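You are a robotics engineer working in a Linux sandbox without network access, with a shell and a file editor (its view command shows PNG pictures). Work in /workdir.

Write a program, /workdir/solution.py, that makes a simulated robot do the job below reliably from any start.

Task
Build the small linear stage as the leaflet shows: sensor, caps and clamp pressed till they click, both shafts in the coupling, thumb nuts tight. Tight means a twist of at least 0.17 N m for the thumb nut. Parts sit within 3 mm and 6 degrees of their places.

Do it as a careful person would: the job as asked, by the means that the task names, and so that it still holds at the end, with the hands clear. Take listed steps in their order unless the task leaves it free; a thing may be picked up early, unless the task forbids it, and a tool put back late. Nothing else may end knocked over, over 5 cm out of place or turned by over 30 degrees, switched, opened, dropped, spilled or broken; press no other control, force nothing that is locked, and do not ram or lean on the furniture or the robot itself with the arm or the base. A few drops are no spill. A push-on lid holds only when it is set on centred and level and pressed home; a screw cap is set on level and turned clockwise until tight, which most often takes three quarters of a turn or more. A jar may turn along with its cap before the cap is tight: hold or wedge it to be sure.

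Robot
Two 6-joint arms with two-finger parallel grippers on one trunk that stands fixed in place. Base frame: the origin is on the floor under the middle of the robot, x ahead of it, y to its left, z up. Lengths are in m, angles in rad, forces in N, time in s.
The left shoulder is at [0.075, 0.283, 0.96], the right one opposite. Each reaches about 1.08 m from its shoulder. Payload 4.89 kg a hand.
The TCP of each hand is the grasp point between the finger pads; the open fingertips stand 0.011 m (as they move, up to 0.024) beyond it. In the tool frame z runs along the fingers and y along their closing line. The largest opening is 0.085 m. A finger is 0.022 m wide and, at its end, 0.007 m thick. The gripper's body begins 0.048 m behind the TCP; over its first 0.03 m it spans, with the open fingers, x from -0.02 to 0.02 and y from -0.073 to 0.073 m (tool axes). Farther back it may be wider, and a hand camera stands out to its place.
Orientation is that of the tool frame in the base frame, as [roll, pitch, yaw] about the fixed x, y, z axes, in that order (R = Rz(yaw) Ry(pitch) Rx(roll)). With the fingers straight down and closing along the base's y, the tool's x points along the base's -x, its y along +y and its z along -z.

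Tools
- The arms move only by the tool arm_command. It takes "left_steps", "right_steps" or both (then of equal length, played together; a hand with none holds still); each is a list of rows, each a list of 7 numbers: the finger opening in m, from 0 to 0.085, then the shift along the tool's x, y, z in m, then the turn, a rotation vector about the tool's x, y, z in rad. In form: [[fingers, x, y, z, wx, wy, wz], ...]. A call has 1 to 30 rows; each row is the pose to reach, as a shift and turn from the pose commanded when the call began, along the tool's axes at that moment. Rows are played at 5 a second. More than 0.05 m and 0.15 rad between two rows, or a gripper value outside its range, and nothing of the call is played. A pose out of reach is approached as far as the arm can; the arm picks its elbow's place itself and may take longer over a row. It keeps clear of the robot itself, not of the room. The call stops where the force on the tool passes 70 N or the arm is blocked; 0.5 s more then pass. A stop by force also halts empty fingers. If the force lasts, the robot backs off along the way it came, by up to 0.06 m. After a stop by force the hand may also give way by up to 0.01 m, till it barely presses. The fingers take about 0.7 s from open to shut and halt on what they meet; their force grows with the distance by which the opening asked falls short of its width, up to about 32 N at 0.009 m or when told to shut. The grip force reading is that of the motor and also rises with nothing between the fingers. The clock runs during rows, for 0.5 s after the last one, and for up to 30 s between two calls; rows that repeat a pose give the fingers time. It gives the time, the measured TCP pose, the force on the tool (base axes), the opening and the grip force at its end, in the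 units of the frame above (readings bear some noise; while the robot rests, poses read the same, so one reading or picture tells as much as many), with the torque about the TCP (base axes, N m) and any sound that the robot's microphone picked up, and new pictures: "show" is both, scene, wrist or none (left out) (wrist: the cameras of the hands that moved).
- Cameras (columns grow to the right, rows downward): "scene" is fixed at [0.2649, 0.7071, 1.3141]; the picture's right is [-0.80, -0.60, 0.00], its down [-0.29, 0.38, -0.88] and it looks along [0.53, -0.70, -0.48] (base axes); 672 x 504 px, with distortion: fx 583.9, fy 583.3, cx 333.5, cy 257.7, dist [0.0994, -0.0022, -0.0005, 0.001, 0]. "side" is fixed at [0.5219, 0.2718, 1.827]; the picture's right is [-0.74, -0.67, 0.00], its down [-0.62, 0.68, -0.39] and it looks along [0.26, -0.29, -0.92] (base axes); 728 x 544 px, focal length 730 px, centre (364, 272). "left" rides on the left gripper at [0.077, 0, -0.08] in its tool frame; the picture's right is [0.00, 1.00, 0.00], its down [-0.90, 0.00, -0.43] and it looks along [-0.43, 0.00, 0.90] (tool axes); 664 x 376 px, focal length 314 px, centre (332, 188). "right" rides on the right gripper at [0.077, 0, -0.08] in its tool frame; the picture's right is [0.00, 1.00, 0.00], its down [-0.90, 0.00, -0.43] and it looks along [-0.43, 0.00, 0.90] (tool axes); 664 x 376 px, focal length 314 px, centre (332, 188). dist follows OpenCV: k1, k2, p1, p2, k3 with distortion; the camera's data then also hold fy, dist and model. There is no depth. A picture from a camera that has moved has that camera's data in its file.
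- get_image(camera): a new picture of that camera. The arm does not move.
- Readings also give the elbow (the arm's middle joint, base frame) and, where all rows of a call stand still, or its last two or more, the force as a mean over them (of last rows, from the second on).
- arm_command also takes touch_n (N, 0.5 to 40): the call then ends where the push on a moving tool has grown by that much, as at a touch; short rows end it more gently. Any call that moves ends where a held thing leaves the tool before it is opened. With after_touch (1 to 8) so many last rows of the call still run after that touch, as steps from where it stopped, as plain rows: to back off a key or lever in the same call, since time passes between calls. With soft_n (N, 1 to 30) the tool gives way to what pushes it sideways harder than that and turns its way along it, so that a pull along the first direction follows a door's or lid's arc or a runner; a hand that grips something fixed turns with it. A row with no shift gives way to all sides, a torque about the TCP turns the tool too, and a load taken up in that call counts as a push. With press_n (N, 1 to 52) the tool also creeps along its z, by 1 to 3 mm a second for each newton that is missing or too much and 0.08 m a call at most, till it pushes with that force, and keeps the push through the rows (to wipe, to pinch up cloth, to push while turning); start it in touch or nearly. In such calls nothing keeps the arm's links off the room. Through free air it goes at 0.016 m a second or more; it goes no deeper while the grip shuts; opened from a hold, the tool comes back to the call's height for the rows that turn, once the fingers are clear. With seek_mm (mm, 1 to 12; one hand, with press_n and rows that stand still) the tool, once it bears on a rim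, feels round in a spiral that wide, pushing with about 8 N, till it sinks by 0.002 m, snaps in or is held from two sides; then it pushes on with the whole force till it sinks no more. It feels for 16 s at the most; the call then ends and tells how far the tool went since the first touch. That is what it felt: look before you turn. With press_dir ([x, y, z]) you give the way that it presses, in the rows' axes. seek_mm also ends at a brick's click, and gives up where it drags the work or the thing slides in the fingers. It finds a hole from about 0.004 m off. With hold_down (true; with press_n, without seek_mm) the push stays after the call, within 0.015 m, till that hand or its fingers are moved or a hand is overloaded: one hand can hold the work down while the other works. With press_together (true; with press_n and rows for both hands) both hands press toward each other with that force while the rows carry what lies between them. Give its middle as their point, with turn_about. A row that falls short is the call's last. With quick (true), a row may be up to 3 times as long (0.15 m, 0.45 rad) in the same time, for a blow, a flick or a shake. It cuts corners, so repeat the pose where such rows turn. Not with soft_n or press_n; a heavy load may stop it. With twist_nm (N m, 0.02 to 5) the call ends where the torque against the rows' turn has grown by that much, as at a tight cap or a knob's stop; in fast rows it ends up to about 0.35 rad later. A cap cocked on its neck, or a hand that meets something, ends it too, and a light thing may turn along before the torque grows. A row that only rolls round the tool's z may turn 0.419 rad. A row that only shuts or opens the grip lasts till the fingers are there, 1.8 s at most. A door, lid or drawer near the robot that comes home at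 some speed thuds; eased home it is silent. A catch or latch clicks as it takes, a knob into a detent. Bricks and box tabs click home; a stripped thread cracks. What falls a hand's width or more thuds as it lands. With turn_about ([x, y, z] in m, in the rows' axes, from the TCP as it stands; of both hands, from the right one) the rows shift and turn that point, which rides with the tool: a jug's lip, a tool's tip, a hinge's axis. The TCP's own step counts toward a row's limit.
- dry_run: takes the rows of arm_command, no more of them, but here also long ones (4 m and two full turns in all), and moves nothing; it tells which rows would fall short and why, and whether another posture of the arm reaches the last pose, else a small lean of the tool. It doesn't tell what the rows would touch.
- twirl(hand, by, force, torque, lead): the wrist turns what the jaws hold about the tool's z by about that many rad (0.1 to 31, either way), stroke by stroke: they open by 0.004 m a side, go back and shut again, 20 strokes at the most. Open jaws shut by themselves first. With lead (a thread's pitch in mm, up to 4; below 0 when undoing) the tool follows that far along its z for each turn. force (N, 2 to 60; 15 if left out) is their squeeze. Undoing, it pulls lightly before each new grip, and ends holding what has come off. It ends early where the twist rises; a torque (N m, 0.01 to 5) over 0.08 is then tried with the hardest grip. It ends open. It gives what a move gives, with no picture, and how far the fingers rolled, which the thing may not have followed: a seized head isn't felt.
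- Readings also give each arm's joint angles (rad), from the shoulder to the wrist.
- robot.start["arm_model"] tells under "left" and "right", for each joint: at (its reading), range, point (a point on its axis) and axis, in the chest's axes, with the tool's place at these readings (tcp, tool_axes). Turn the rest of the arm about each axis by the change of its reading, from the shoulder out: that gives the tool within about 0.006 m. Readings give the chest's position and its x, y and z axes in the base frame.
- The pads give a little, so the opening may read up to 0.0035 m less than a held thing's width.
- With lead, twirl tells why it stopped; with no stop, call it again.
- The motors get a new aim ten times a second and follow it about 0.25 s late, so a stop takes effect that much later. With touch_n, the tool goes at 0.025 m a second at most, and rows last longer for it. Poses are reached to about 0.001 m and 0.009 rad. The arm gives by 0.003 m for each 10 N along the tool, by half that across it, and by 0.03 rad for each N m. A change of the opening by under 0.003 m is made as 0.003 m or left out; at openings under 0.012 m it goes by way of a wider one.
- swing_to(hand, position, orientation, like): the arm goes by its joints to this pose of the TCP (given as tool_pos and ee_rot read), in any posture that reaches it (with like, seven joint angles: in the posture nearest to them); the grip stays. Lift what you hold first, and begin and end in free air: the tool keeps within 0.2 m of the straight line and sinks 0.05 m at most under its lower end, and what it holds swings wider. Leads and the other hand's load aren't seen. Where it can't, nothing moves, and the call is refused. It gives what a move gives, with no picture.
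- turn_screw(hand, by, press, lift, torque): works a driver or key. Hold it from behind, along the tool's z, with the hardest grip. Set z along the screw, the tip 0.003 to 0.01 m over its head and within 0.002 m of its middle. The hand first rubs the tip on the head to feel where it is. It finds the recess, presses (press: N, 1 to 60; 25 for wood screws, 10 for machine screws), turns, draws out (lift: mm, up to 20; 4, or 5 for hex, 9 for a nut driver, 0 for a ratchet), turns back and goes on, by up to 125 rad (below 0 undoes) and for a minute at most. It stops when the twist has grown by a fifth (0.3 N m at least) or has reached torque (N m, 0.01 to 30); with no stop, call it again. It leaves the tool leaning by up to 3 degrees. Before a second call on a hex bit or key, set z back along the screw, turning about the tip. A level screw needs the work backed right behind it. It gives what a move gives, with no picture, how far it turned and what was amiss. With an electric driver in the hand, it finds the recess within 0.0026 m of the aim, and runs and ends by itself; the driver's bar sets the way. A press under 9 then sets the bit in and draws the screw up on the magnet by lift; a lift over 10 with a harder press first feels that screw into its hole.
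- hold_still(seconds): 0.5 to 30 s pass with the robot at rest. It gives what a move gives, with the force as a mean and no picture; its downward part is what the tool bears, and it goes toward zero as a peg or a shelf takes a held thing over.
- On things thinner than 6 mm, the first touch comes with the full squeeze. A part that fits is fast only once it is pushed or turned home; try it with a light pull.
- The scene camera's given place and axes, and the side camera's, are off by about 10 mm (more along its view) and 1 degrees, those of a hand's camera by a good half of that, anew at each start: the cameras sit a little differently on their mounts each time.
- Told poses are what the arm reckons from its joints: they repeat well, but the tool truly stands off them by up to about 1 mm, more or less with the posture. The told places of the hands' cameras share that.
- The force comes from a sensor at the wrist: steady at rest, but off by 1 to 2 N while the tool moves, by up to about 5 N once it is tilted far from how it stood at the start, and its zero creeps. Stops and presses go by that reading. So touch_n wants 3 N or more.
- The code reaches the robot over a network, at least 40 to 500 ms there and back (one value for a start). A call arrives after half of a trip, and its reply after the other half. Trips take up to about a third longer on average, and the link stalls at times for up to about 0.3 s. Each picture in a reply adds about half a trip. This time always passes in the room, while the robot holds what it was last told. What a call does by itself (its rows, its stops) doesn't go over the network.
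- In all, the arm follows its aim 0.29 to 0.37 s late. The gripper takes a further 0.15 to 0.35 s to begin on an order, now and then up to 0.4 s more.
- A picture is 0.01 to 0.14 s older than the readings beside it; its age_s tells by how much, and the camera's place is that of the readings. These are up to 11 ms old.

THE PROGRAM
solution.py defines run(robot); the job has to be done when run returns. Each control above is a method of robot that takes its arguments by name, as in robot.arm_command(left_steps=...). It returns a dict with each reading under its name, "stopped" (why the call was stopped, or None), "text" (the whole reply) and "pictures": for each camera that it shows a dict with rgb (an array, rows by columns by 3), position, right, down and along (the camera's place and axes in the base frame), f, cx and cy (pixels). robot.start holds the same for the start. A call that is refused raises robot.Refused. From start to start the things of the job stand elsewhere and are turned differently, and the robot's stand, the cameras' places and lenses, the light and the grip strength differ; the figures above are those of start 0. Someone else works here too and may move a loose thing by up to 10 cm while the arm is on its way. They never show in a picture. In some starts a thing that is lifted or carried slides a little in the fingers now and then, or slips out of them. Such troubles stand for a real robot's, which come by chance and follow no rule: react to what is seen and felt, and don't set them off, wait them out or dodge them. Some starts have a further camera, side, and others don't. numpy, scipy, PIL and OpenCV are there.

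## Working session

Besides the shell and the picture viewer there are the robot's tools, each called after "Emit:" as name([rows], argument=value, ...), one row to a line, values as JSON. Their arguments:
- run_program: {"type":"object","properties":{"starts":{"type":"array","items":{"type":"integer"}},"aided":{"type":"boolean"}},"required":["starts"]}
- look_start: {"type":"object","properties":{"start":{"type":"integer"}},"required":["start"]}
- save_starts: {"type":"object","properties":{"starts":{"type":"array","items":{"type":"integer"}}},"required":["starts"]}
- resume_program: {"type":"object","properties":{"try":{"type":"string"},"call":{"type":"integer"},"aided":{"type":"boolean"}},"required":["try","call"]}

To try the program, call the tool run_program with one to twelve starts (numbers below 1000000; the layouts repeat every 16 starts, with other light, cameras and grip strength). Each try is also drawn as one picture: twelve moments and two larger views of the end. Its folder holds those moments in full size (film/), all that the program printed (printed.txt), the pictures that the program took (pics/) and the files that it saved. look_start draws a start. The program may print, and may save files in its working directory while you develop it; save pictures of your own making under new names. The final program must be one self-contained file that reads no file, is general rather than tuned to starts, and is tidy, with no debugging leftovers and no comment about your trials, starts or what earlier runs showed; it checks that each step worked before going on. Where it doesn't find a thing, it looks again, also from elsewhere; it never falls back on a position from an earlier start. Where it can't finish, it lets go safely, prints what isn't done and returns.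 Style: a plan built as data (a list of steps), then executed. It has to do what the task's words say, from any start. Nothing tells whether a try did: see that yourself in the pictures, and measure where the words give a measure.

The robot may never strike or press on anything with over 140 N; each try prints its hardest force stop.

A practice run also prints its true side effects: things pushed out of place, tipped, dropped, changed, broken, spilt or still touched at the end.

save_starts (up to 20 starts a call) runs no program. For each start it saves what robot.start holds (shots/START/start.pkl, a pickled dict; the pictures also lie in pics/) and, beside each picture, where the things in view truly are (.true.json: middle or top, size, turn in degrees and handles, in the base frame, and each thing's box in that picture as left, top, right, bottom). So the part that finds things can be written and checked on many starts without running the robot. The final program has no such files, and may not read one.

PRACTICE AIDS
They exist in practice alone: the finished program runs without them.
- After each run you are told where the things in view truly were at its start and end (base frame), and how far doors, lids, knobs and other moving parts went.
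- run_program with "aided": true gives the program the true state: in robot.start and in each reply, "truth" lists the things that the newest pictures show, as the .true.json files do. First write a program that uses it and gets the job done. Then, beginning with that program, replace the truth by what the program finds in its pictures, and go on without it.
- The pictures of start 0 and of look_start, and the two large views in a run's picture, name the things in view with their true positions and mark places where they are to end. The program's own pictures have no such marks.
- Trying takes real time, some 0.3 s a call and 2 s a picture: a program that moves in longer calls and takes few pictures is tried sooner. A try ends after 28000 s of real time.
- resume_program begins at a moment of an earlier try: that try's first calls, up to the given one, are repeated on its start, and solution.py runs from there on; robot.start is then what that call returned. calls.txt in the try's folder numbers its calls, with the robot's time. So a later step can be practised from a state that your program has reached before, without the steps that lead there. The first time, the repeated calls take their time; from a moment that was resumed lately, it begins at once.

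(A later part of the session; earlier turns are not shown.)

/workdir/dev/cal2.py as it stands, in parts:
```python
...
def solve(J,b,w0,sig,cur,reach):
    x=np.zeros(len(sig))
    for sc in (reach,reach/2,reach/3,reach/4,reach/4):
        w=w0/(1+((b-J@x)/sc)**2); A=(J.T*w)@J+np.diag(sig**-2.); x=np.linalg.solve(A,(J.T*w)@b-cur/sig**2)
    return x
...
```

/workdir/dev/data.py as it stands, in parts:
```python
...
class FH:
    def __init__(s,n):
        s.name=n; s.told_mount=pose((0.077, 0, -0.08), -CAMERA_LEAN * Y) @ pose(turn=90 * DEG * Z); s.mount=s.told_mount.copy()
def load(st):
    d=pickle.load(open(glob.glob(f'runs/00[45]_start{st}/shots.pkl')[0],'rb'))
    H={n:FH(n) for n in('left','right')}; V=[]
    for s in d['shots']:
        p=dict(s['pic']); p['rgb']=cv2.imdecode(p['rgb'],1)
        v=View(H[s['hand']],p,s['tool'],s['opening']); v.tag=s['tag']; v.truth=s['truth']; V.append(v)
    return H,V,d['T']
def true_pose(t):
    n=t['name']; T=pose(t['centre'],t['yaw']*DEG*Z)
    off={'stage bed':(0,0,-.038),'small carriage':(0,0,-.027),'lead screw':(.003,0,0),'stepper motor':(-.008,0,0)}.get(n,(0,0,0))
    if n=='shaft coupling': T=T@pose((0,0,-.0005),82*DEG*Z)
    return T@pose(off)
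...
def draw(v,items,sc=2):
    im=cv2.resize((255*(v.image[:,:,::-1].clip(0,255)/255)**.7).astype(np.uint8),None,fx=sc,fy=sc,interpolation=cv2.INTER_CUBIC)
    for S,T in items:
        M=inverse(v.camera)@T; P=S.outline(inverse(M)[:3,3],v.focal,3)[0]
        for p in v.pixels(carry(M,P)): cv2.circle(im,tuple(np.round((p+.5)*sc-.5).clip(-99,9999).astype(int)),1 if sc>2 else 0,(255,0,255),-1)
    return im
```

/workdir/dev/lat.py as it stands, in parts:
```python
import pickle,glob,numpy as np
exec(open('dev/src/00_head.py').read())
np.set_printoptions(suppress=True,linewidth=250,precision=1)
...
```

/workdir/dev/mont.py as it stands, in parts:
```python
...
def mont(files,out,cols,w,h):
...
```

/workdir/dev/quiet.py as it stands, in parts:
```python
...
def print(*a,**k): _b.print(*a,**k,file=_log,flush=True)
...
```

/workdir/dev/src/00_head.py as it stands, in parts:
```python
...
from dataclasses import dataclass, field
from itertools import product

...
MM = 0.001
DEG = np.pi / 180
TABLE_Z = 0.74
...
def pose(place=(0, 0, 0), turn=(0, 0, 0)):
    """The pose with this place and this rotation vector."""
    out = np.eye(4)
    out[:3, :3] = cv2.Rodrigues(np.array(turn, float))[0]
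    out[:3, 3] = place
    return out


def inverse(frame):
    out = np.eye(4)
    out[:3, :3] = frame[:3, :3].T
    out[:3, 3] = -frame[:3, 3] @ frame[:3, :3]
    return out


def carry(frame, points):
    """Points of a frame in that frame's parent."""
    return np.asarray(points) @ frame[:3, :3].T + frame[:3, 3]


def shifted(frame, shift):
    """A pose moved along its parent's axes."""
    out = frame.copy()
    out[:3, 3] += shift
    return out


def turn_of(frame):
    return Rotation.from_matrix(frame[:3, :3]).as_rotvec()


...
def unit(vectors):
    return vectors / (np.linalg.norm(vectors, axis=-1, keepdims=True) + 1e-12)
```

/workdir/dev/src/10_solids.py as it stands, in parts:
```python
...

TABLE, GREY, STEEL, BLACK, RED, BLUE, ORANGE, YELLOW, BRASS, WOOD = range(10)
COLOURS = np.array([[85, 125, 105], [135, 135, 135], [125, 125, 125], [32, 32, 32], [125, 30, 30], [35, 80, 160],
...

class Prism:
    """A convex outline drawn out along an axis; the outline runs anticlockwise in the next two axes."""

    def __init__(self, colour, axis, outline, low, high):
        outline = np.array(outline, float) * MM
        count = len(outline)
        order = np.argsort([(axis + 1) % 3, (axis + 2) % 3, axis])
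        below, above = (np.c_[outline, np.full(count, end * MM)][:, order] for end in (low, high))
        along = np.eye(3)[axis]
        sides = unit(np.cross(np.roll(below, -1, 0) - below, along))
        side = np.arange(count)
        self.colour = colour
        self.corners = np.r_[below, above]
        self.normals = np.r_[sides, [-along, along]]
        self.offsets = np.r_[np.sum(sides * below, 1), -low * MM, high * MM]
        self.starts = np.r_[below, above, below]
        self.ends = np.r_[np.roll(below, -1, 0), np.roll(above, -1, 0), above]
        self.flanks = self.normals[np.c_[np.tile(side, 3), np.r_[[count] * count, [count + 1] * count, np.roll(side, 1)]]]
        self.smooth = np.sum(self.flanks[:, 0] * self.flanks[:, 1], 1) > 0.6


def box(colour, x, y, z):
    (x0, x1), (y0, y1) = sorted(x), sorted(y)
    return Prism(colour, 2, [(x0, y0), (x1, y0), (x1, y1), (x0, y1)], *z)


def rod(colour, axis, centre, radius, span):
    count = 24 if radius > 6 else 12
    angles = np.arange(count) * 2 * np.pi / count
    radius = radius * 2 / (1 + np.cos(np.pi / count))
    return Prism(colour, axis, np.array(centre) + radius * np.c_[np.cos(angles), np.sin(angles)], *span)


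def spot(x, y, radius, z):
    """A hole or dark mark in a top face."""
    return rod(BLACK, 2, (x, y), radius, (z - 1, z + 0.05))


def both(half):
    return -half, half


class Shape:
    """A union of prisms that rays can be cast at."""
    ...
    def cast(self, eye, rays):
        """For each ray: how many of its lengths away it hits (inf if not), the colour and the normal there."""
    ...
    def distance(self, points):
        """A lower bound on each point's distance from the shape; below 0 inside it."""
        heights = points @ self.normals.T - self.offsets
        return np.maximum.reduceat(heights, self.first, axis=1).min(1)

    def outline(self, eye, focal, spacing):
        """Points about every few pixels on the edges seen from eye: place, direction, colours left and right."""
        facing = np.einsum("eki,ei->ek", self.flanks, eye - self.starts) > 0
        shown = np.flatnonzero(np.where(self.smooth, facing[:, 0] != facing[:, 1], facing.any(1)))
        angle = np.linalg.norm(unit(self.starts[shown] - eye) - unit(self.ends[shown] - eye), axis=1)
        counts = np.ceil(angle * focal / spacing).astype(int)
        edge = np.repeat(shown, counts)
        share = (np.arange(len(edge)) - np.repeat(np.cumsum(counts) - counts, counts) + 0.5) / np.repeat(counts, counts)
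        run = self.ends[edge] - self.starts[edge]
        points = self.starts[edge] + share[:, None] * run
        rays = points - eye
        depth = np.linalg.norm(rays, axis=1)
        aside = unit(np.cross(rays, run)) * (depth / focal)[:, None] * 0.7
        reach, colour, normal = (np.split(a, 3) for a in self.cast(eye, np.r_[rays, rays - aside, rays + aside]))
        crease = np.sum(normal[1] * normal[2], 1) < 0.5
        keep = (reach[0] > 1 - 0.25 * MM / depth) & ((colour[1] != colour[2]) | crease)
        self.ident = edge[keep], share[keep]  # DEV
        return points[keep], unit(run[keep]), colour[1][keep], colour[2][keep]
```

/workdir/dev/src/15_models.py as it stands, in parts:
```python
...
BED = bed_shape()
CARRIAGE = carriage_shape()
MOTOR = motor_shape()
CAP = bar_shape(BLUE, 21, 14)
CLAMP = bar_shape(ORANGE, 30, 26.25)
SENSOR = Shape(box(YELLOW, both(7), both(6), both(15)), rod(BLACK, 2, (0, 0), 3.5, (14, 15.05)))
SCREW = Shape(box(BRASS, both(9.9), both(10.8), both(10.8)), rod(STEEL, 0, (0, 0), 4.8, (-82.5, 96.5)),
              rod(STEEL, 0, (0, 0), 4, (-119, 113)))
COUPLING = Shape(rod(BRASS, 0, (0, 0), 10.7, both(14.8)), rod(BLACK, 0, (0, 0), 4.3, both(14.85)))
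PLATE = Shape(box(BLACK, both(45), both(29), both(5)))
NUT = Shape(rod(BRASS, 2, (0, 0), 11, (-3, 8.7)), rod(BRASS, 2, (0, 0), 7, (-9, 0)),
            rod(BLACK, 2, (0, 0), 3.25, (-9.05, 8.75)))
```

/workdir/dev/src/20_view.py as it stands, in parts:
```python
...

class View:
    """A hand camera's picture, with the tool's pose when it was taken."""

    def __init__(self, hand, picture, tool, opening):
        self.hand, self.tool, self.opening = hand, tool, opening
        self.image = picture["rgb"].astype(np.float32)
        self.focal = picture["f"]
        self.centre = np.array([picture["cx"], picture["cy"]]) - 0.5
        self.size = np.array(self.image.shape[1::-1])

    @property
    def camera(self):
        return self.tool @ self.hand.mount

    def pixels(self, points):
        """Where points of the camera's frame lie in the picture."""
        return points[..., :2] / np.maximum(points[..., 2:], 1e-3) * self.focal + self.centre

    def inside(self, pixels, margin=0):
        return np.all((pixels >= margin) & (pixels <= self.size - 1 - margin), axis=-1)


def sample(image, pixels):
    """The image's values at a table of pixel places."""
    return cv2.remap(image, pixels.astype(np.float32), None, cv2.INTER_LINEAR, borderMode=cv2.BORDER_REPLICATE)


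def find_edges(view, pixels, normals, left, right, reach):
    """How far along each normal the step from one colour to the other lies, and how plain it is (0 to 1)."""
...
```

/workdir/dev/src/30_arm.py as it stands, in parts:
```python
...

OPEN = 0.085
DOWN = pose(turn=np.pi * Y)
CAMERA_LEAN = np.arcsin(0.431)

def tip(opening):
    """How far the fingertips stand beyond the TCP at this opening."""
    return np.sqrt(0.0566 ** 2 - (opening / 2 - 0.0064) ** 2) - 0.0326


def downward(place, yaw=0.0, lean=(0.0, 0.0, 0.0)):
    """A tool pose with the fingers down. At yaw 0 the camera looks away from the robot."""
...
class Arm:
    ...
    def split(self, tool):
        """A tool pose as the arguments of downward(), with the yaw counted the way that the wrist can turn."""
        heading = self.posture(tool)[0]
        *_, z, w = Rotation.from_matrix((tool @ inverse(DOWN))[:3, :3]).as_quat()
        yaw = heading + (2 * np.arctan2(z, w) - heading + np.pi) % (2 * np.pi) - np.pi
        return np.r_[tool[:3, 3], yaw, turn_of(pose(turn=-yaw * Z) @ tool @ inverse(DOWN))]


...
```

View /workdir/dev/m1.png

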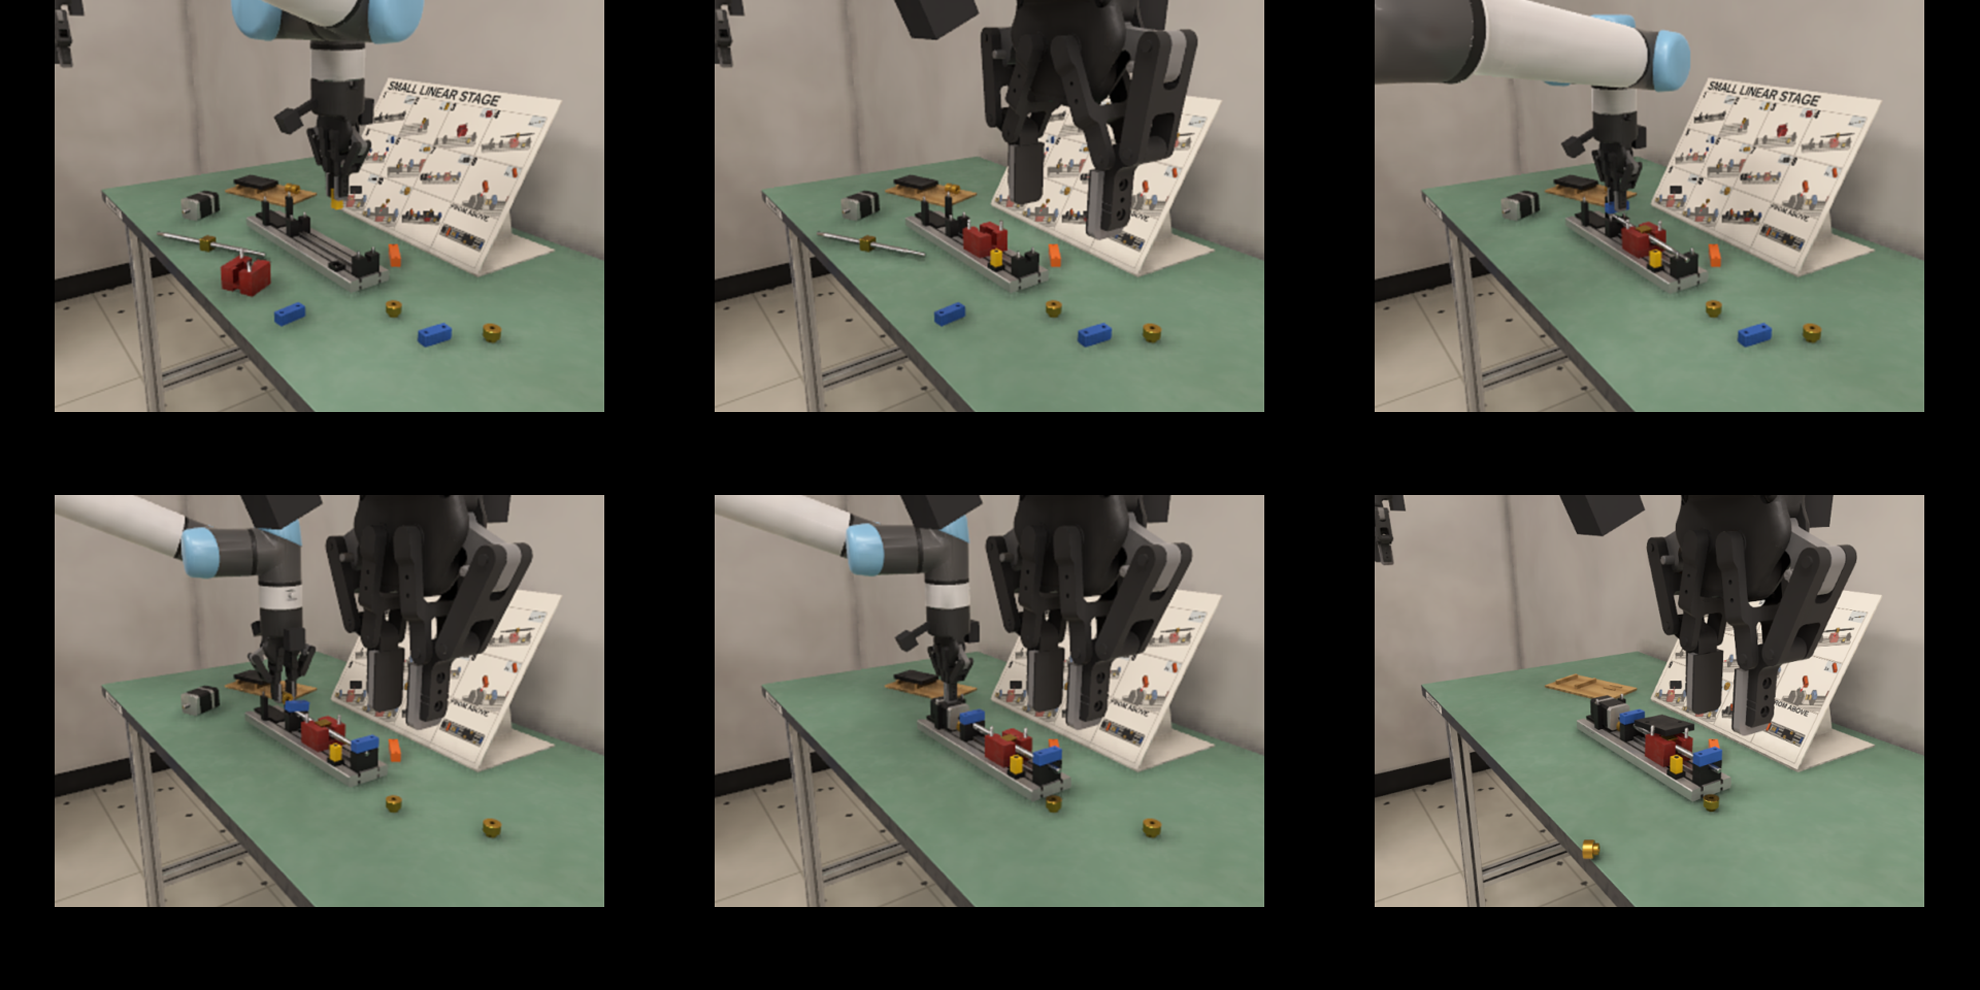

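```bash
cd /workdir && cp -r dev/src dev/src_old && python3 - <<'EOF'
s=open('dev/src/00_head.py').read()
s=s.replace("from itertools import product","from functools import cached_property, lru_cache\nfrom itertools import product")
open('dev/src/00_head.py','w').write(s)

s=open('dev/src/10_solids.py').read()
a=s.index("TABLE, GREY"); b=s.index("class Prism")
s=s[:a]+'''TABLE, GREY, BLACK, RED, BLUE, ORANGE, GOLD, WOOD, UNSEEN = range(9)
COLOURS = np.array([[94, 120, 106], [125, 125, 125], [28, 28, 28], [115, 36, 32], [43, 73, 135], [176, 84, 32],
                    [135, 105, 28], [150, 112, 65]], float)


'''+s[b:]
s=s.replace('''def spot(x, y, radius, z):
    """A hole or dark mark in a top face."""
    return rod(BLACK, 2, (x, y), radius, (z - 1, z + 0.05))


''','')
s=s.replace("        self.ident = edge[keep], share[keep]  # DEV\n","")
a=s.index("    def outline(")
s=s[:a]+'''    def along_edges(self, edges, counts):
        """So many points on each of these edges, and the edges' directions there."""
        counts = np.ceil(counts).astype(int)
        edge = np.repeat(edges, counts)
        share = (np.arange(len(edge)) - np.repeat(np.cumsum(counts) - counts, counts) + 0.5) / np.repeat(counts, counts)
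        run = self.ends[edge] - self.starts[edge]
        return self.starts[edge] + share[:, None] * run, unit(run)

    @cached_property
    def cloud(self):
        """Points all over the shape's edges."""
        lengths = np.linalg.norm(self.ends - self.starts, axis=1)
        points = np.r_[self.corners, self.along_edges(np.arange(len(lengths)), lengths / (7 * MM))[0]]
        return points[np.unique(np.round(points / (2 * MM)), axis=0, return_index=True)[1]]

    def outline(self, eye, focal, spacing):
        """Points about every few pixels on the edges seen from eye: place, direction, colours left and right."""
        facing = np.einsum("eki,ei->ek", self.flanks, eye - self.starts) > 0
        shown = np.flatnonzero(np.where(self.smooth, facing[:, 0] != facing[:, 1], facing.any(1)))
        angle = np.linalg.norm(unit(self.starts[shown] - eye) - unit(self.ends[shown] - eye), axis=1)
        points, runs = self.along_edges(shown, angle * focal / spacing)
        rays = points - eye
        depth = np.linalg.norm(rays, axis=1)
        aside = unit(np.cross(rays, runs)) * (depth / focal)[:, None] * 0.7
        reach, colour, normal = (np.split(a, 3) for a in self.cast(eye, np.r_[rays, rays - aside, rays + aside]))
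        crease = np.sum(normal[1] * normal[2], 1) < 0.5
        keep = (reach[0] > 1 - 0.25 * MM / depth) & ((colour[1] != colour[2]) | crease)
        return points[keep], runs[keep], colour[1][keep], colour[2][keep]


'''
open('dev/src/10_solids.py','w').write(s)

s=open('dev/src/15_models.py').read()
s=s.replace('STEEL','GREY').replace('YELLOW','GOLD').replace('BRASS','GOLD')
s=s.rstrip()+'''
REST = Shape(box(WOOD, both(95), both(55), (0, 6)))
LEAFLET = Shape(Prism(GREY, 0, [(-96, 0), (-86, 0), (47, 261), (39, 265)], *both(210)),
                box(GREY, both(210), both(96), (0, 3)))

OPEN = 0.085


def tip(opening):
    """How far the fingertips stand beyond the TCP at this opening."""
    return np.sqrt(0.0566 ** 2 - (opening / 2 - 0.0064) ** 2) - 0.0326


def pad_prisms(width):
    """The two finger pads in the tool's frame, this many mm apart."""
    end, inner = tip(width * MM) / MM, width / 2 + 0.3
    corner = [(end - 5 + 5 * np.sin(angle), 6 + 5 * np.cos(angle)) for angle in np.arange(4) * 30 * DEG]
    outline = [(end - 37.5, -11), *[(z, -x) for z, x in corner], *corner[::-1], (end - 37.5, 11)]
    return [Prism(colour, 1, outline, *sorted((s * (inner + low), s * (inner + high))))
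            for s in SIDES for colour, low, high in ((BLACK, 0, 1.5), (GREY, 1.5, 6.65))]


@lru_cache(maxsize=None)
def gripper_shape(width):
    """The gripper with its camera and wrist in the tool's frame, open by this many mm."""
    end, inner = tip(width * MM) / MM, width / 2
    prisms = pad_prisms(width) + [box(BLACK, both(32), both(38), (-100, -62)), rod(BLACK, 2, (0, 0), 44, (-270, -90)),
                                  box(BLACK, (35, 108), both(26), (-125, -68))]
    links = ((8, [(inner + 6, end - 18), (inner + 6, end - 50), (inner + 20, end - 40), (inner + 13, end - 19)]),
             (14, [(inner + 1, end - 37), (inner + 1, end - 52), (inner + 31, end - 57), (inner + 30, end - 46),
                   (inner + 16, end - 36)]),
             (19.5, [(inner + 1, end - 41), (7, -80), (66, -92), (68, -68), (inner + 27, end - 53),
                     (inner + 10, end - 39)]))
    for s, (half, outline) in product(SIDES, links):
        hull = cv2.convexHull(np.float32(outline) * np.float32([s, 1]))[:, 0]
        prisms.append(Prism(BLACK, 0, hull, *both(half)))
    return Shape(*prisms)


def gripper(opening):
    return gripper_shape(round(min(opening, OPEN) / MM))


PADS = Shape(*pad_prisms(OPEN / MM))


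'''
open('dev/src/15_models.py','w').write(s)

s=open('dev/src/30_arm.py').read()
s=s.replace("OPEN = 0.085\n","").replace('''def tip(opening):
    """How far the fingertips stand beyond the TCP at this opening."""
    return np.sqrt(0.0566 ** 2 - (opening / 2 - 0.0064) ** 2) - 0.0326


''','')
open('dev/src/30_arm.py','w').write(s)
EOF
cat > dev/src/17_kinds.py <<'EOF'
# ---------------------------------------------------------------- kinds of things

def turns(axis, count):
    return [pose(turn=2 * np.pi * k / count * axis) for k in range(count)]


def combined(first, second):
    return [a @ b for a in first for b in second]


@dataclass(eq=False)
class Kind:
    """A shape, the turns that leave it the same, and the turns that lay it on its other sides."""
    name: str
    shape: Shape
    symmetries: list
    tumbles: tuple = ()
    floor: float = 0.0

    def resting(self, turn=(0, 0, 0), floor=0.0):
        """The pose in which the shape, turned so, lies at the origin of a floor this high over the table."""
        turned = pose(turn=turn)
        return shifted(turned, (TABLE_Z + floor - carry(turned, self.shape.corners)[:, 2].min()) * Z)

    def gap(self, a, b):
        """The distance and the angle between two poses of this shape."""
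        return min((gap(a, b @ symmetry) for symmetry in self.symmetries), key=lambda both_gaps: both_gaps[1])


@dataclass(eq=False)
class Thing:
    kind: Kind
    place: np.ndarray = None


QUARTER = 90 * DEG
KINDS = {kind.name: kind for kind in (
    Kind("bed", BED, turns(Z, 1)),
    Kind("leaflet", LEAFLET, turns(Z, 1)),
    Kind("rest", REST, turns(Z, 2)),
    Kind("carriage", CARRIAGE, turns(Z, 2), (QUARTER * X, QUARTER * Y)),
    Kind("motor", MOTOR, turns(X, 4), (-QUARTER * Y,)),
    Kind("plate", PLATE, turns(Z, 2), floor=16 * MM),
    Kind("screw", SCREW, turns(X, 4)),
    Kind("clamp", CLAMP, combined(turns(Z, 2), turns(Y, 2)), (QUARTER * Y, QUARTER * X)),
    Kind("cap", CAP, combined(turns(Z, 2), turns(Y, 2)), (QUARTER * Y, QUARTER * X)),
    Kind("coupling", COUPLING, combined(turns(X, 24), turns(Z, 2)), (QUARTER * Y,), floor=6 * MM),
    Kind("nut", NUT, turns(Z, 24), (QUARTER * X, 2 * QUARTER * X)),
    Kind("sensor", SENSOR, turns(Z, 2), (QUARTER * X, QUARTER * Y, 2 * QUARTER * X)))}


EOF
python3 - <<'EOF'
s=open('/workdir/dev/src/20_view.py').read()
a=s.index("class View"); b=s.index("def sample")
s=s[:a]+'''LIKENESS = np.eye(UNSEEN + 1, dtype=np.float32)
LIKENESS[[GREY, BLACK, RED, ORANGE, GOLD, WOOD, WOOD], [BLACK, GREY, BLACK, WOOD, WOOD, GOLD, BLACK]] = (
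    0.3, 0.3, 0.6, 0.3, 0.4, 0.5, 0.6)


def classify(image):
    """Each pixel's colour class."""
    hue, saturation, value = cv2.split(cv2.cvtColor(cv2.GaussianBlur(image, (0, 0), 0.8), cv2.COLOR_RGB2HSV))
    hue = (hue + 60) % 360 - 60
    vivid = (saturation > 0.36) & (saturation * value > 15)
    green = (saturation > 0.13) & (abs(hue - 145) < 45) & (value > 45)
    return np.select([vivid & (hue < 13), vivid & (hue < 27), vivid & (hue < 38), vivid & (hue < 75),
                      vivid & (hue > 190), green, value < 58], [RED, ORANGE, WOOD, GOLD, BLUE, TABLE, BLACK], GREY)


class View:
    """A hand camera's picture, balanced on the table's colour, with the tool's pose when it was taken."""

    def __init__(self, hand, picture, tool, opening):
        self.hand, self.tool, self.opening = hand, tool, opening
        self.focal = picture["f"]
        self.centre = np.array([picture["cx"], picture["cy"]]) - 0.5
        self.size = np.array(picture["rgb"].shape[1::-1])
        image = picture["rgb"].astype(np.float32)
        self.image = image * np.float32(COLOURS[TABLE] / self.table_colour(image))
        self.classes = classify(self.image)

    def table_colour(self, image):
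        """The commonest greenish colour, which the hand remembers for pictures that show little of the table."""
        patches = cv2.resize(image, None, fx=1 / 8, fy=1 / 8, interpolation=cv2.INTER_AREA).reshape(-1, 3) + 0.1
        tints = patches[:, ::2] / patches[:, 1:2]
        if self.hand.table_colour is None:
            table = (tints.mean(1) < 0.9) & (tints.max(1) < 0.98) & (patches[:, 1] > 45)
        else:
            table = np.abs(tints - self.hand.table_colour[::2] / self.hand.table_colour[1]).max(1) < 0.05
        if table.mean() > 0.03:
            self.hand.table_colour = np.median(patches[table], 0)
        return COLOURS[TABLE] if self.hand.table_colour is None else self.hand.table_colour

    @property
    def camera(self):
        return self.tool @ self.hand.mount

    def pixels(self, points):
        """Where points of the camera's frame lie in the picture."""
        return points[..., :2] / np.maximum(points[..., 2:], 1e-3) * self.focal + self.centre

    def inside(self, pixels, margin=0):
        return np.all((pixels >= margin) & (pixels <= self.size - 1 - margin), axis=-1)

    def render(self, bodies, pixels):
        """The depth and colour that these (shape, pose) pairs would show at the pixels."""
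        rays = np.c_[(pixels - self.centre) / self.focal, np.ones(len(pixels))]
        depth, colour = np.full(len(rays), np.inf), np.full(len(rays), TABLE)
        for shape, place in bodies:
            camera = inverse(place) @ self.camera
            reach, tint, _ = shape.cast(camera[:3, 3], rays @ camera[:3, :3].T)
            colour = np.where(reach < depth, tint, colour)
            depth = np.minimum(reach, depth)
        return depth, colour

    @property
    def fingers(self):
        return gripper(self.opening), self.tool

    @cached_property
    def open_classes(self):
        """The colour classes, with the fingers and the picture's rim marked as unseen."""
        grid = np.stack(np.meshgrid(*[np.arange(2, size, 4) for size in self.size]), -1)
        hidden = np.isfinite(self.render([self.fingers], grid.reshape(-1, 2))[0]).reshape(grid.shape[:2])
        hidden = cv2.resize(cv2.dilate(np.uint8(hidden), None), self.size, interpolation=cv2.INTER_NEAREST)
        return np.pad(np.where(hidden, UNSEEN, self.classes)[1:-1, 1:-1], 1, constant_values=UNSEEN).astype(np.uint8)

    def classes_at(self, places, offsets=np.zeros((1, 3))):
        """The colour class seen at each of the places plus each of the offsets, both in the base's axes."""
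        lens = np.array([[self.focal, 0, self.centre[0] + 0.5], [0, self.focal, self.centre[1] + 0.5], [0, 0, 1]])
        matrix = lens @ self.camera[:3, :3].T
        x, y, z = np.float32(matrix @ (places - self.camera[:3, 3]).T)[:, :, None] + np.float32(matrix @ offsets.T)[:, None]
        column, row = (np.clip(value / np.maximum(z, 1e-3), 0, size - 1).astype(np.int32)
                       for value, size in zip((x, y), self.size))
        return self.open_classes[row, column]


'''+s[b:]
open('/workdir/dev/src/20_view.py','w').write(s)
EOF
cat > dev/src/25_fit.py <<'EOF'
# ---------------------------------------------------------------- fitting shapes to pictures

ON_TABLE = np.array([0.02, 0.02, 0.0004, 0.002, 0.002, 0.5])


class Outline:
    """The edges of a shape that a view shows, given the other bodies that may hide them."""

    def __init__(self, view, shape, place, others):
        self.view = view
        self.points, self.runs, self.left, self.right = shape.outline((inverse(place) @ view.camera)[:3, 3], view.focal, 3)
        points, pixels, normals = self.project(place)
        shown = view.inside(pixels, 4) & (points[:, 2] > 0.03)
        for colours, side in ((self.left, -2), (self.right, 2)):
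            depth, behind = view.render(others, pixels + side * normals)
            shown &= depth > points[:, 2] - 3 * MM
            np.copyto(colours, behind, where=colours == TABLE)
        self.share = shown.mean() if len(shown) else 0.0
        self.points, self.runs, self.left, self.right = (a[shown] for a in (self.points, self.runs, self.left, self.right))

    def project(self, place):
        seen = inverse(self.view.camera) @ place
        points = carry(seen, self.points)
        pixels = self.view.pixels(points)
        along = unit(self.view.pixels(carry(seen, self.points + 0.1 * MM * self.runs)) - pixels)
        return points, pixels, along[:, ::-1] * [-1, 1]

    def measure(self, place, reach):
        """How the points' pixels change with the shape's pose and with the camera's, their errors and weights."""
        points, pixels, normals = self.project(place)
        errors, weights = find_edges(self.view, pixels, normals, self.left, self.right, reach)
        slope = np.c_[normals, -np.sum(normals * points[:, :2], 1) / points[:, 2]] * self.view.focal / points[:, 2:]
        based = slope @ self.view.camera[:3, :3].T
        by_place = np.c_[based, np.cross(self.points @ place[:3, :3].T, based)]
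        return by_place, -np.c_[slope, np.cross(points, slope)], errors, weights


def robust_step(slopes, errors, weights, stiffness, strain, reach):
    """The change that best explains the errors, heedless of outliers, against a spring that is already strained."""
    change = np.zeros(len(strain))
    for scale in np.array([1, 0.6, 0.4, 0.3]) * reach:
        weighted = slopes.T * (weights / (1 + ((errors - slopes @ change) / scale) ** 2))
        change = np.linalg.solve(weighted @ slopes + stiffness, weighted @ errors - stiffness @ strain)
    return change


def nudged(place, change):
    """A pose shifted, and turned about its own origin, in the base's axes."""
    return pose(place[:3, 3] + change[:3], change[3:]) @ shifted(place, -place[:3, 3])


def outlines(views, shape, place, others):
    found = (Outline(view, shape, place, [view.fingers, *others]) for view in views)
    return [outline for outline in found if len(outline.points) > 5]


def fit(shape, place, views, others, spread=ON_TABLE, axes=np.eye(3), reach=6):
    """The pose near this one that fits the views best. spread is its doubt along and about the axes."""
    axes = np.kron(np.eye(2), axes)
    stiffness, strain = axes / spread ** 2 @ axes.T, np.zeros(6)
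    for reaches in ((reach, reach, (reach + 2) // 2), (3, 2, 2)):
        edges = outlines(views, shape, place, others)
        for span in reaches if edges else ():
            slopes, _, errors, weights = map(np.concatenate, zip(*[edge.measure(place, span) for edge in edges]))
            change = robust_step(slopes, errors, weights, stiffness, strain, span)
            place, strain = nudged(place, change), strain + change
    return place


def judge(shape, place, views, others):
    """How well the views bear out the shape's colours and edges at this pose, from 0 to 1."""
    scores, shares = [], []
    for edge in outlines(views, shape, place, others):
        view, pixels = edge.view, edge.project(place)[1]
        *_, errors, weights = edge.measure(place, 3)
        expected = np.where(edge.left != edge.right, 1, 0.2)
        sharp = np.average(np.minimum(2 * weights, 1) * np.exp(-errors ** 2 / 2), weights=expected)
        step = int(np.sqrt(np.prod(np.ptp(pixels, axis=0)) / 1500)) + 1
        spans = [np.arange(int(low), int(high) + 1, step) for low, high in zip(pixels.min(0), pixels.max(0))]
        grid = np.stack(np.meshgrid(*spans), -1).reshape(-1, 2)
        depth, colour = view.render([(shape, place)], grid)
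        shown = depth < view.render([view.fingers, *others], grid)[0]
        alike = LIKENESS[colour, view.classes[grid[:, 1], grid[:, 0]]][shown].sum() / max(shown.sum(), 1)
        scores.append(sharp * alike)
        shares.append(edge.share)
    return np.dot(scores, shares) / max(sum(shares), 0.25)


def probes(shape, rest):
    """Points in and round a resting shape, about its origin, with the colours that they show from above."""
    random = np.random.default_rng(0)
    corners = shape.corners @ rest[:3, :3].T
    margin = 3 * MM + 0.3 * min(np.ptp(corners[:, 2]), 0.04)
    places = random.uniform(corners.min(0) - 2 * margin, corners.max(0) + 2 * margin, (2500, 3))
    places[:, 2] = corners[:, 2].min() + min(np.ptp(corners[:, 2]) / 2, 0.012)
    (top, colour, _), (bottom, _, _) = (shape.cast(eye @ rest[:3, :3], (places - eye) @ rest[:3, :3]) for eye in (9 * Z, -9 * Z))
    inner = np.flatnonzero(np.isfinite(top + bottom))[:96]
    outer = np.flatnonzero(np.isinf(top) & (abs(shape.distance(places @ rest[:3, :3]) / margin - 1) < 0.3))[:48]
    top, bottom = (eye + reach[inner] * (places[inner, 2] - eye) for eye, reach in ((9, top), (-9, bottom)))
    places[inner, 2] = top + (bottom - top) * random.random(len(inner)) ** 2
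    order = np.c_[inner.reshape(-1, 2), outer].ravel()
    return places[order], colour[order]


def candidates(kind, rest, views, region, count):
    """The resting poses within a region (low and high corner) whose colours match the views best."""
    points, colours = probes(kind.shape, rest)
    step = np.clip((kind.shape.high - kind.shape.low).min() / 10, 2.5 * MM, 12 * MM)
    places = np.stack(np.meshgrid(*map(np.arange, *region, (step, step)), rest[2, 3]), -1).reshape(-1, 3)
    middle = points[colours != TABLE].mean(0, keepdims=True) * Z
    seen = np.array([view.classes_at(places, middle)[:, 0] for view in views])
    likely = np.isin(seen, colours[colours != TABLE]).any(0) & ~(seen == TABLE).any(0)
    places, seen = places[likely], seen[:, likely]
    worth = np.where(colours[:, None] == TABLE, 0.4 * ~np.isin(np.arange(UNSEEN + 1), colours), 0) + LIKENESS[colours]
    worth[:, UNSEEN] = 0

    def scores(chosen, turned):
        total, weight = np.zeros(len(chosen)), np.full(len(chosen), 0.1 * len(turned))
        for view, classes in zip(views, seen):
            shown = classes[chosen] != UNSEEN
            found = view.classes_at(places[chosen[shown]], turned)
            total[shown] += worth[np.arange(len(turned)), found].sum(1)
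            weight[shown] += (found != UNSEEN).sum(1)
        return total / weight

    repeats = sum(np.allclose(rest[2, :3] @ symmetry[:3, :3], rest[2, :3]) for symmetry in kind.symmetries)
    found = []
    for yaw in np.arange(0, 2 * np.pi / repeats, min(2 * step / kind.shape.radius, 15 * DEG)):
        turned, chosen = carry(pose(turn=yaw * Z), points), np.arange(len(places))
        for used, kept in ((12, 500), (48, 60), (len(points), 30)):
            score = scores(chosen, turned[:used])
            best = np.argsort(-score)[:kept]
            chosen, score = chosen[best], score[best]
        found += [(value, index, yaw) for value, index in zip(score, chosen) if value > 0.45]
    distinct = []
    for _, index, yaw in sorted(found, reverse=True):
        place = pose(places[index] * (1, 1, 0), yaw * Z) @ rest
        near = [other for other in distinct if gap(place, other)[0] < 0.01 + 0.2 * kind.shape.radius]
        if len(near) < 2 and all(kind.gap(place, other)[1] > 30 * DEG for other in near):
            distinct.append(place)
        if len(distinct) == count:
            break
    return distinct


def detect(kind, rests, views, region, others):
    """The (score, pose) pairs at which the views may show a thing of this kind, best first."""
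    found = []
    for rest in rests:
        for place in candidates(kind, rest, views, region, 8):
            place = fit(kind.shape, place, views, others)
            found.append((judge(kind.shape, place, views, others), place))
    return sorted(found, key=lambda pair: -pair[0])


# ---------------------------------------------------------------- the hand cameras' true places

def find_pads(hand, views):
    """Shifts the camera's mount to where the open pads' edges show in all of the views."""
    greys = [cv2.GaussianBlur(np.log(view.image.mean(2) + 20), (0, 0), 1.5) for view in views]
    slopes = [np.dstack(np.gradient(grey)[::-1]) for grey in greys]
    points, _, normals = Outline(views[0], PADS, views[0].tool, []).project(views[0].tool)
    points, normals = points[::3], np.float32(normals[::3])
    shifts = np.array(list(product(range(-15, 16), range(-15, 16), range(-28, 29, 2)))) * MM
    pixels = views[0].pixels(points - shifts[:, None])
    score = sum(np.minimum(abs(np.einsum("spc,pc->sp", sample(slope, pixels), normals)), 0.08).sum(1) for slope in slopes)
    hand.mount = hand.mount @ pose(shifts[score.argmax()])


def calibrate(hand, views, things):
    """Fits the camera's mount, and the things' poses with it, to the open pads and the things in the views."""
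    spread = np.r_[[0.02] * 3, [0.01] * 3, np.tile(ON_TABLE, len(things))]
    strain = np.zeros(len(spread))
    for reaches in ((5, 4, 3), (3, 2, 2)):
        edges = [(None, Outline(view, PADS, view.tool, [])) for view in views]
        for index, thing in enumerate(things):
            others = [(other.kind.shape, other.place) for other in things if other is not thing]
            edges += [(index, edge) for edge in outlines(views, thing.kind.shape, thing.place, others)]
        for reach in reaches:
            rows = []
            for index, edge in edges:
                place = edge.view.tool if index is None else things[index].place
                by_place, by_mount, errors, weights = edge.measure(place, reach)
                slopes = np.zeros((len(errors), len(things) + 1, 6))
                slopes[:, 0] = by_mount
                if index is not None:
                    slopes[:, index + 1] = by_place
                rows.append((slopes.reshape(len(errors), -1), errors, weights / (len(views) if index is None else 1)))
            change = robust_step(*map(np.concatenate, zip(*rows)), np.diag(spread ** -2), strain, reach)
            strain += change
            hand.mount = hand.mount @ pose(change[:3], change[3:6])
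            for thing, part in zip(things, change[6:].reshape(-1, 6)):
                thing.place = nudged(thing.place, part)


EOF
python3 - <<'EOF'
s=open('/workdir/dev/data.py').read()
s=s.replace("s.name=n;","s.name=n; s.table_colour=None;")
s+="""TK={'stage bed':'bed','small carriage':'carriage','lead screw':'screw','stepper motor':'motor','shaft coupling':'coupling','stage plate':'plate','limit sensor':'sensor','bearing cap':'cap','motor clamp':'clamp','thumb nut':'nut','parts rest':'rest','leaflet':'leaflet'}
"""
s=s.replace("'stepper motor':(-.008,0,0)}","'stepper motor':(-.008,0,0),'parts rest':(0,0,-.008),'leaflet':(0,0,-.133)}")
open('/workdir/dev/data.py','w').write(s)
EOF
cat > dev/e1.py <<'EOF'
exec(open('dev/data.py').read())
M=pickle.load(open('dev/mounts.pkl','rb'))
REG=((.55,-.8),(1.2,.6))
for st in map(int,sys.argv[1:]):
    H,V,T=load(st); S=[v for v in V if v.tag=='survey']; t0=time.time()
    for n,h in H.items():
        vs=[v for v in S if v.hand is h]; find_pads(h,vs); calibrate(h,vs,[]); d=inverse(M[st,n])@h.mount; print(st,n,d[:3,3]*1000,turn_of(d)*1000,round(time.time()-t0,1))
    things=[]
    for k in KINDS.values():
        t0=time.time(); tr={tuple(t['centre']):true_pose(t) for v in S for t in v.truth if TK[t['name']]==k.name}
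        f=detect(k,[k.resting(floor=k.floor)],S,REG,[(t.kind.shape,t.place) for t in things])
        g=[min(k.gap(p,q) for q in tr.values()) for s,p in f]
        print('  ',k.name,round(time.time()-t0,1),' '.join(f'{s:.2f}({a*1000:.0f},{b/DEG:.0f})' for (s,p),(a,b) in zip(f,g)))
        if f: things.append(Thing(k,f[0][1]))
    for n,h in H.items():
        vs=[v for v in S if v.hand is h]; calibrate(h,vs,[t for t in things if t.kind.name not in('leaflet',)]); d=inverse(M[st,n])@h.mount; print(st,n,d[:3,3]*1000,turn_of(d)*1000,round(time.time()-t0,1))
    mont([draw(v,[(t.kind.shape,t.place) for t in things]+[v.fingers],1) for v in S],'dev/m1.png',3,664,376)
EOF
python3 dev/e1.py 16 18
```

```text
16 left [ 0.14 -0.13  0.03] [-1.76 -0.32 -0.7 ] 0.4
16 right [-0.25 -0.31  0.37] [0.15 0.03 1.27] 0.8
   bed 2.8 0.66(1,0) 0.36(497,178) 0.35(1,180) 0.35(466,178) 0.33(437,178) 0.30(335,178) 0.27(352,178) 0.27(56,180)
   leaflet 1.2 0.73(3,1) 0.54(2,180) 0.36(79,1) 0.29(82,179) 0.27(762,95) 0.25(121,179) 0.19(715,95) 0.10(133,92)
   rest 0.8 0.70(2,0) 0.16(57,90) 0.14(44,5) 0.08(12,18) 0.03(60,51)
   carriage 0.5 0.73(1,1) 0.42(3,5) 0.10(20,42)
   motor 1.2 0.73(0,1) 0.40(16,180) 0.40(16,180) 0.19(256,69) 0.19(243,94) 0.17(245,131) 0.16(246,65) 0.13(246,86)
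   plate 0.7 0.85(2,0) 0.28(284,61) 0.26(268,50) 0.25(268,29) 0.24(269,29) 0.24(4,32) 0.09(463,27) 0.09(457,14)
   screw 5.6 0.43(638,172) 0.39(620,8) 0.37(673,172) 0.37(605,172) 0.35(675,8) 0.29(2,0) 0.27(2,180) 0.00(93,174)
   clamp 0.5 0.70(0,0) 0.26(9,1) 0.21(1,22) 0.11(18,25) 0.06(22,40) 0.06(26,34)
   cap 0.6 0.84(1,0) 0.84(1,0) 0.79(0,1) 0.15(2,38) 0.12(11,36) 0.10(14,86) 0.10(14,77) 0.07(13,87)
   coupling 0.5 0.58(1,1) 0.29(288,54) 0.22(293,33) 0.18(758,17) 0.17(694,4) 0.14(555,21) 0.13(695,27) 0.13(755,5)
   nut 0.2 0.78(1,6) 0.76(1,7) 0.29(248,6) 0.23(466,0)Traceback (most recent call last):
  File "/workdir/dev/e1.py", line 11, in <module>
    f=detect(k,[k.resting(floor=k.floor)],S,REG,[(t.kind.shape,t.place) for t in things])
  File "dev/src/25_fit.py", line 150, in detect
    for place in candidates(kind, rest, views, region, 8):
                 ~~~~~~~~~~^^^^^^^^^^^^^^^^^^^^^^^^^^^^^^
  File "dev/src/25_fit.py", line 107, in candidates
    points, colours = probes(kind.shape, rest)
                      ~~~~~~^^^^^^^^^^^^^^^^^^
  File "dev/src/25_fit.py", line 101, in probes
    order = np.c_[inner.reshape(-1, 2), outer].ravel()
            ~~~~~^^^^^^^^^^^^^^^^^^^^^^^^^^^^^
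    res = self.concatenate(tuple(objs), axis=axis)
ValueError: all the input array dimensions except for the concatenation axis must match exactly, but along dimension 0, the array at index 0 has size 46 and the array at index 1 has size 48
```

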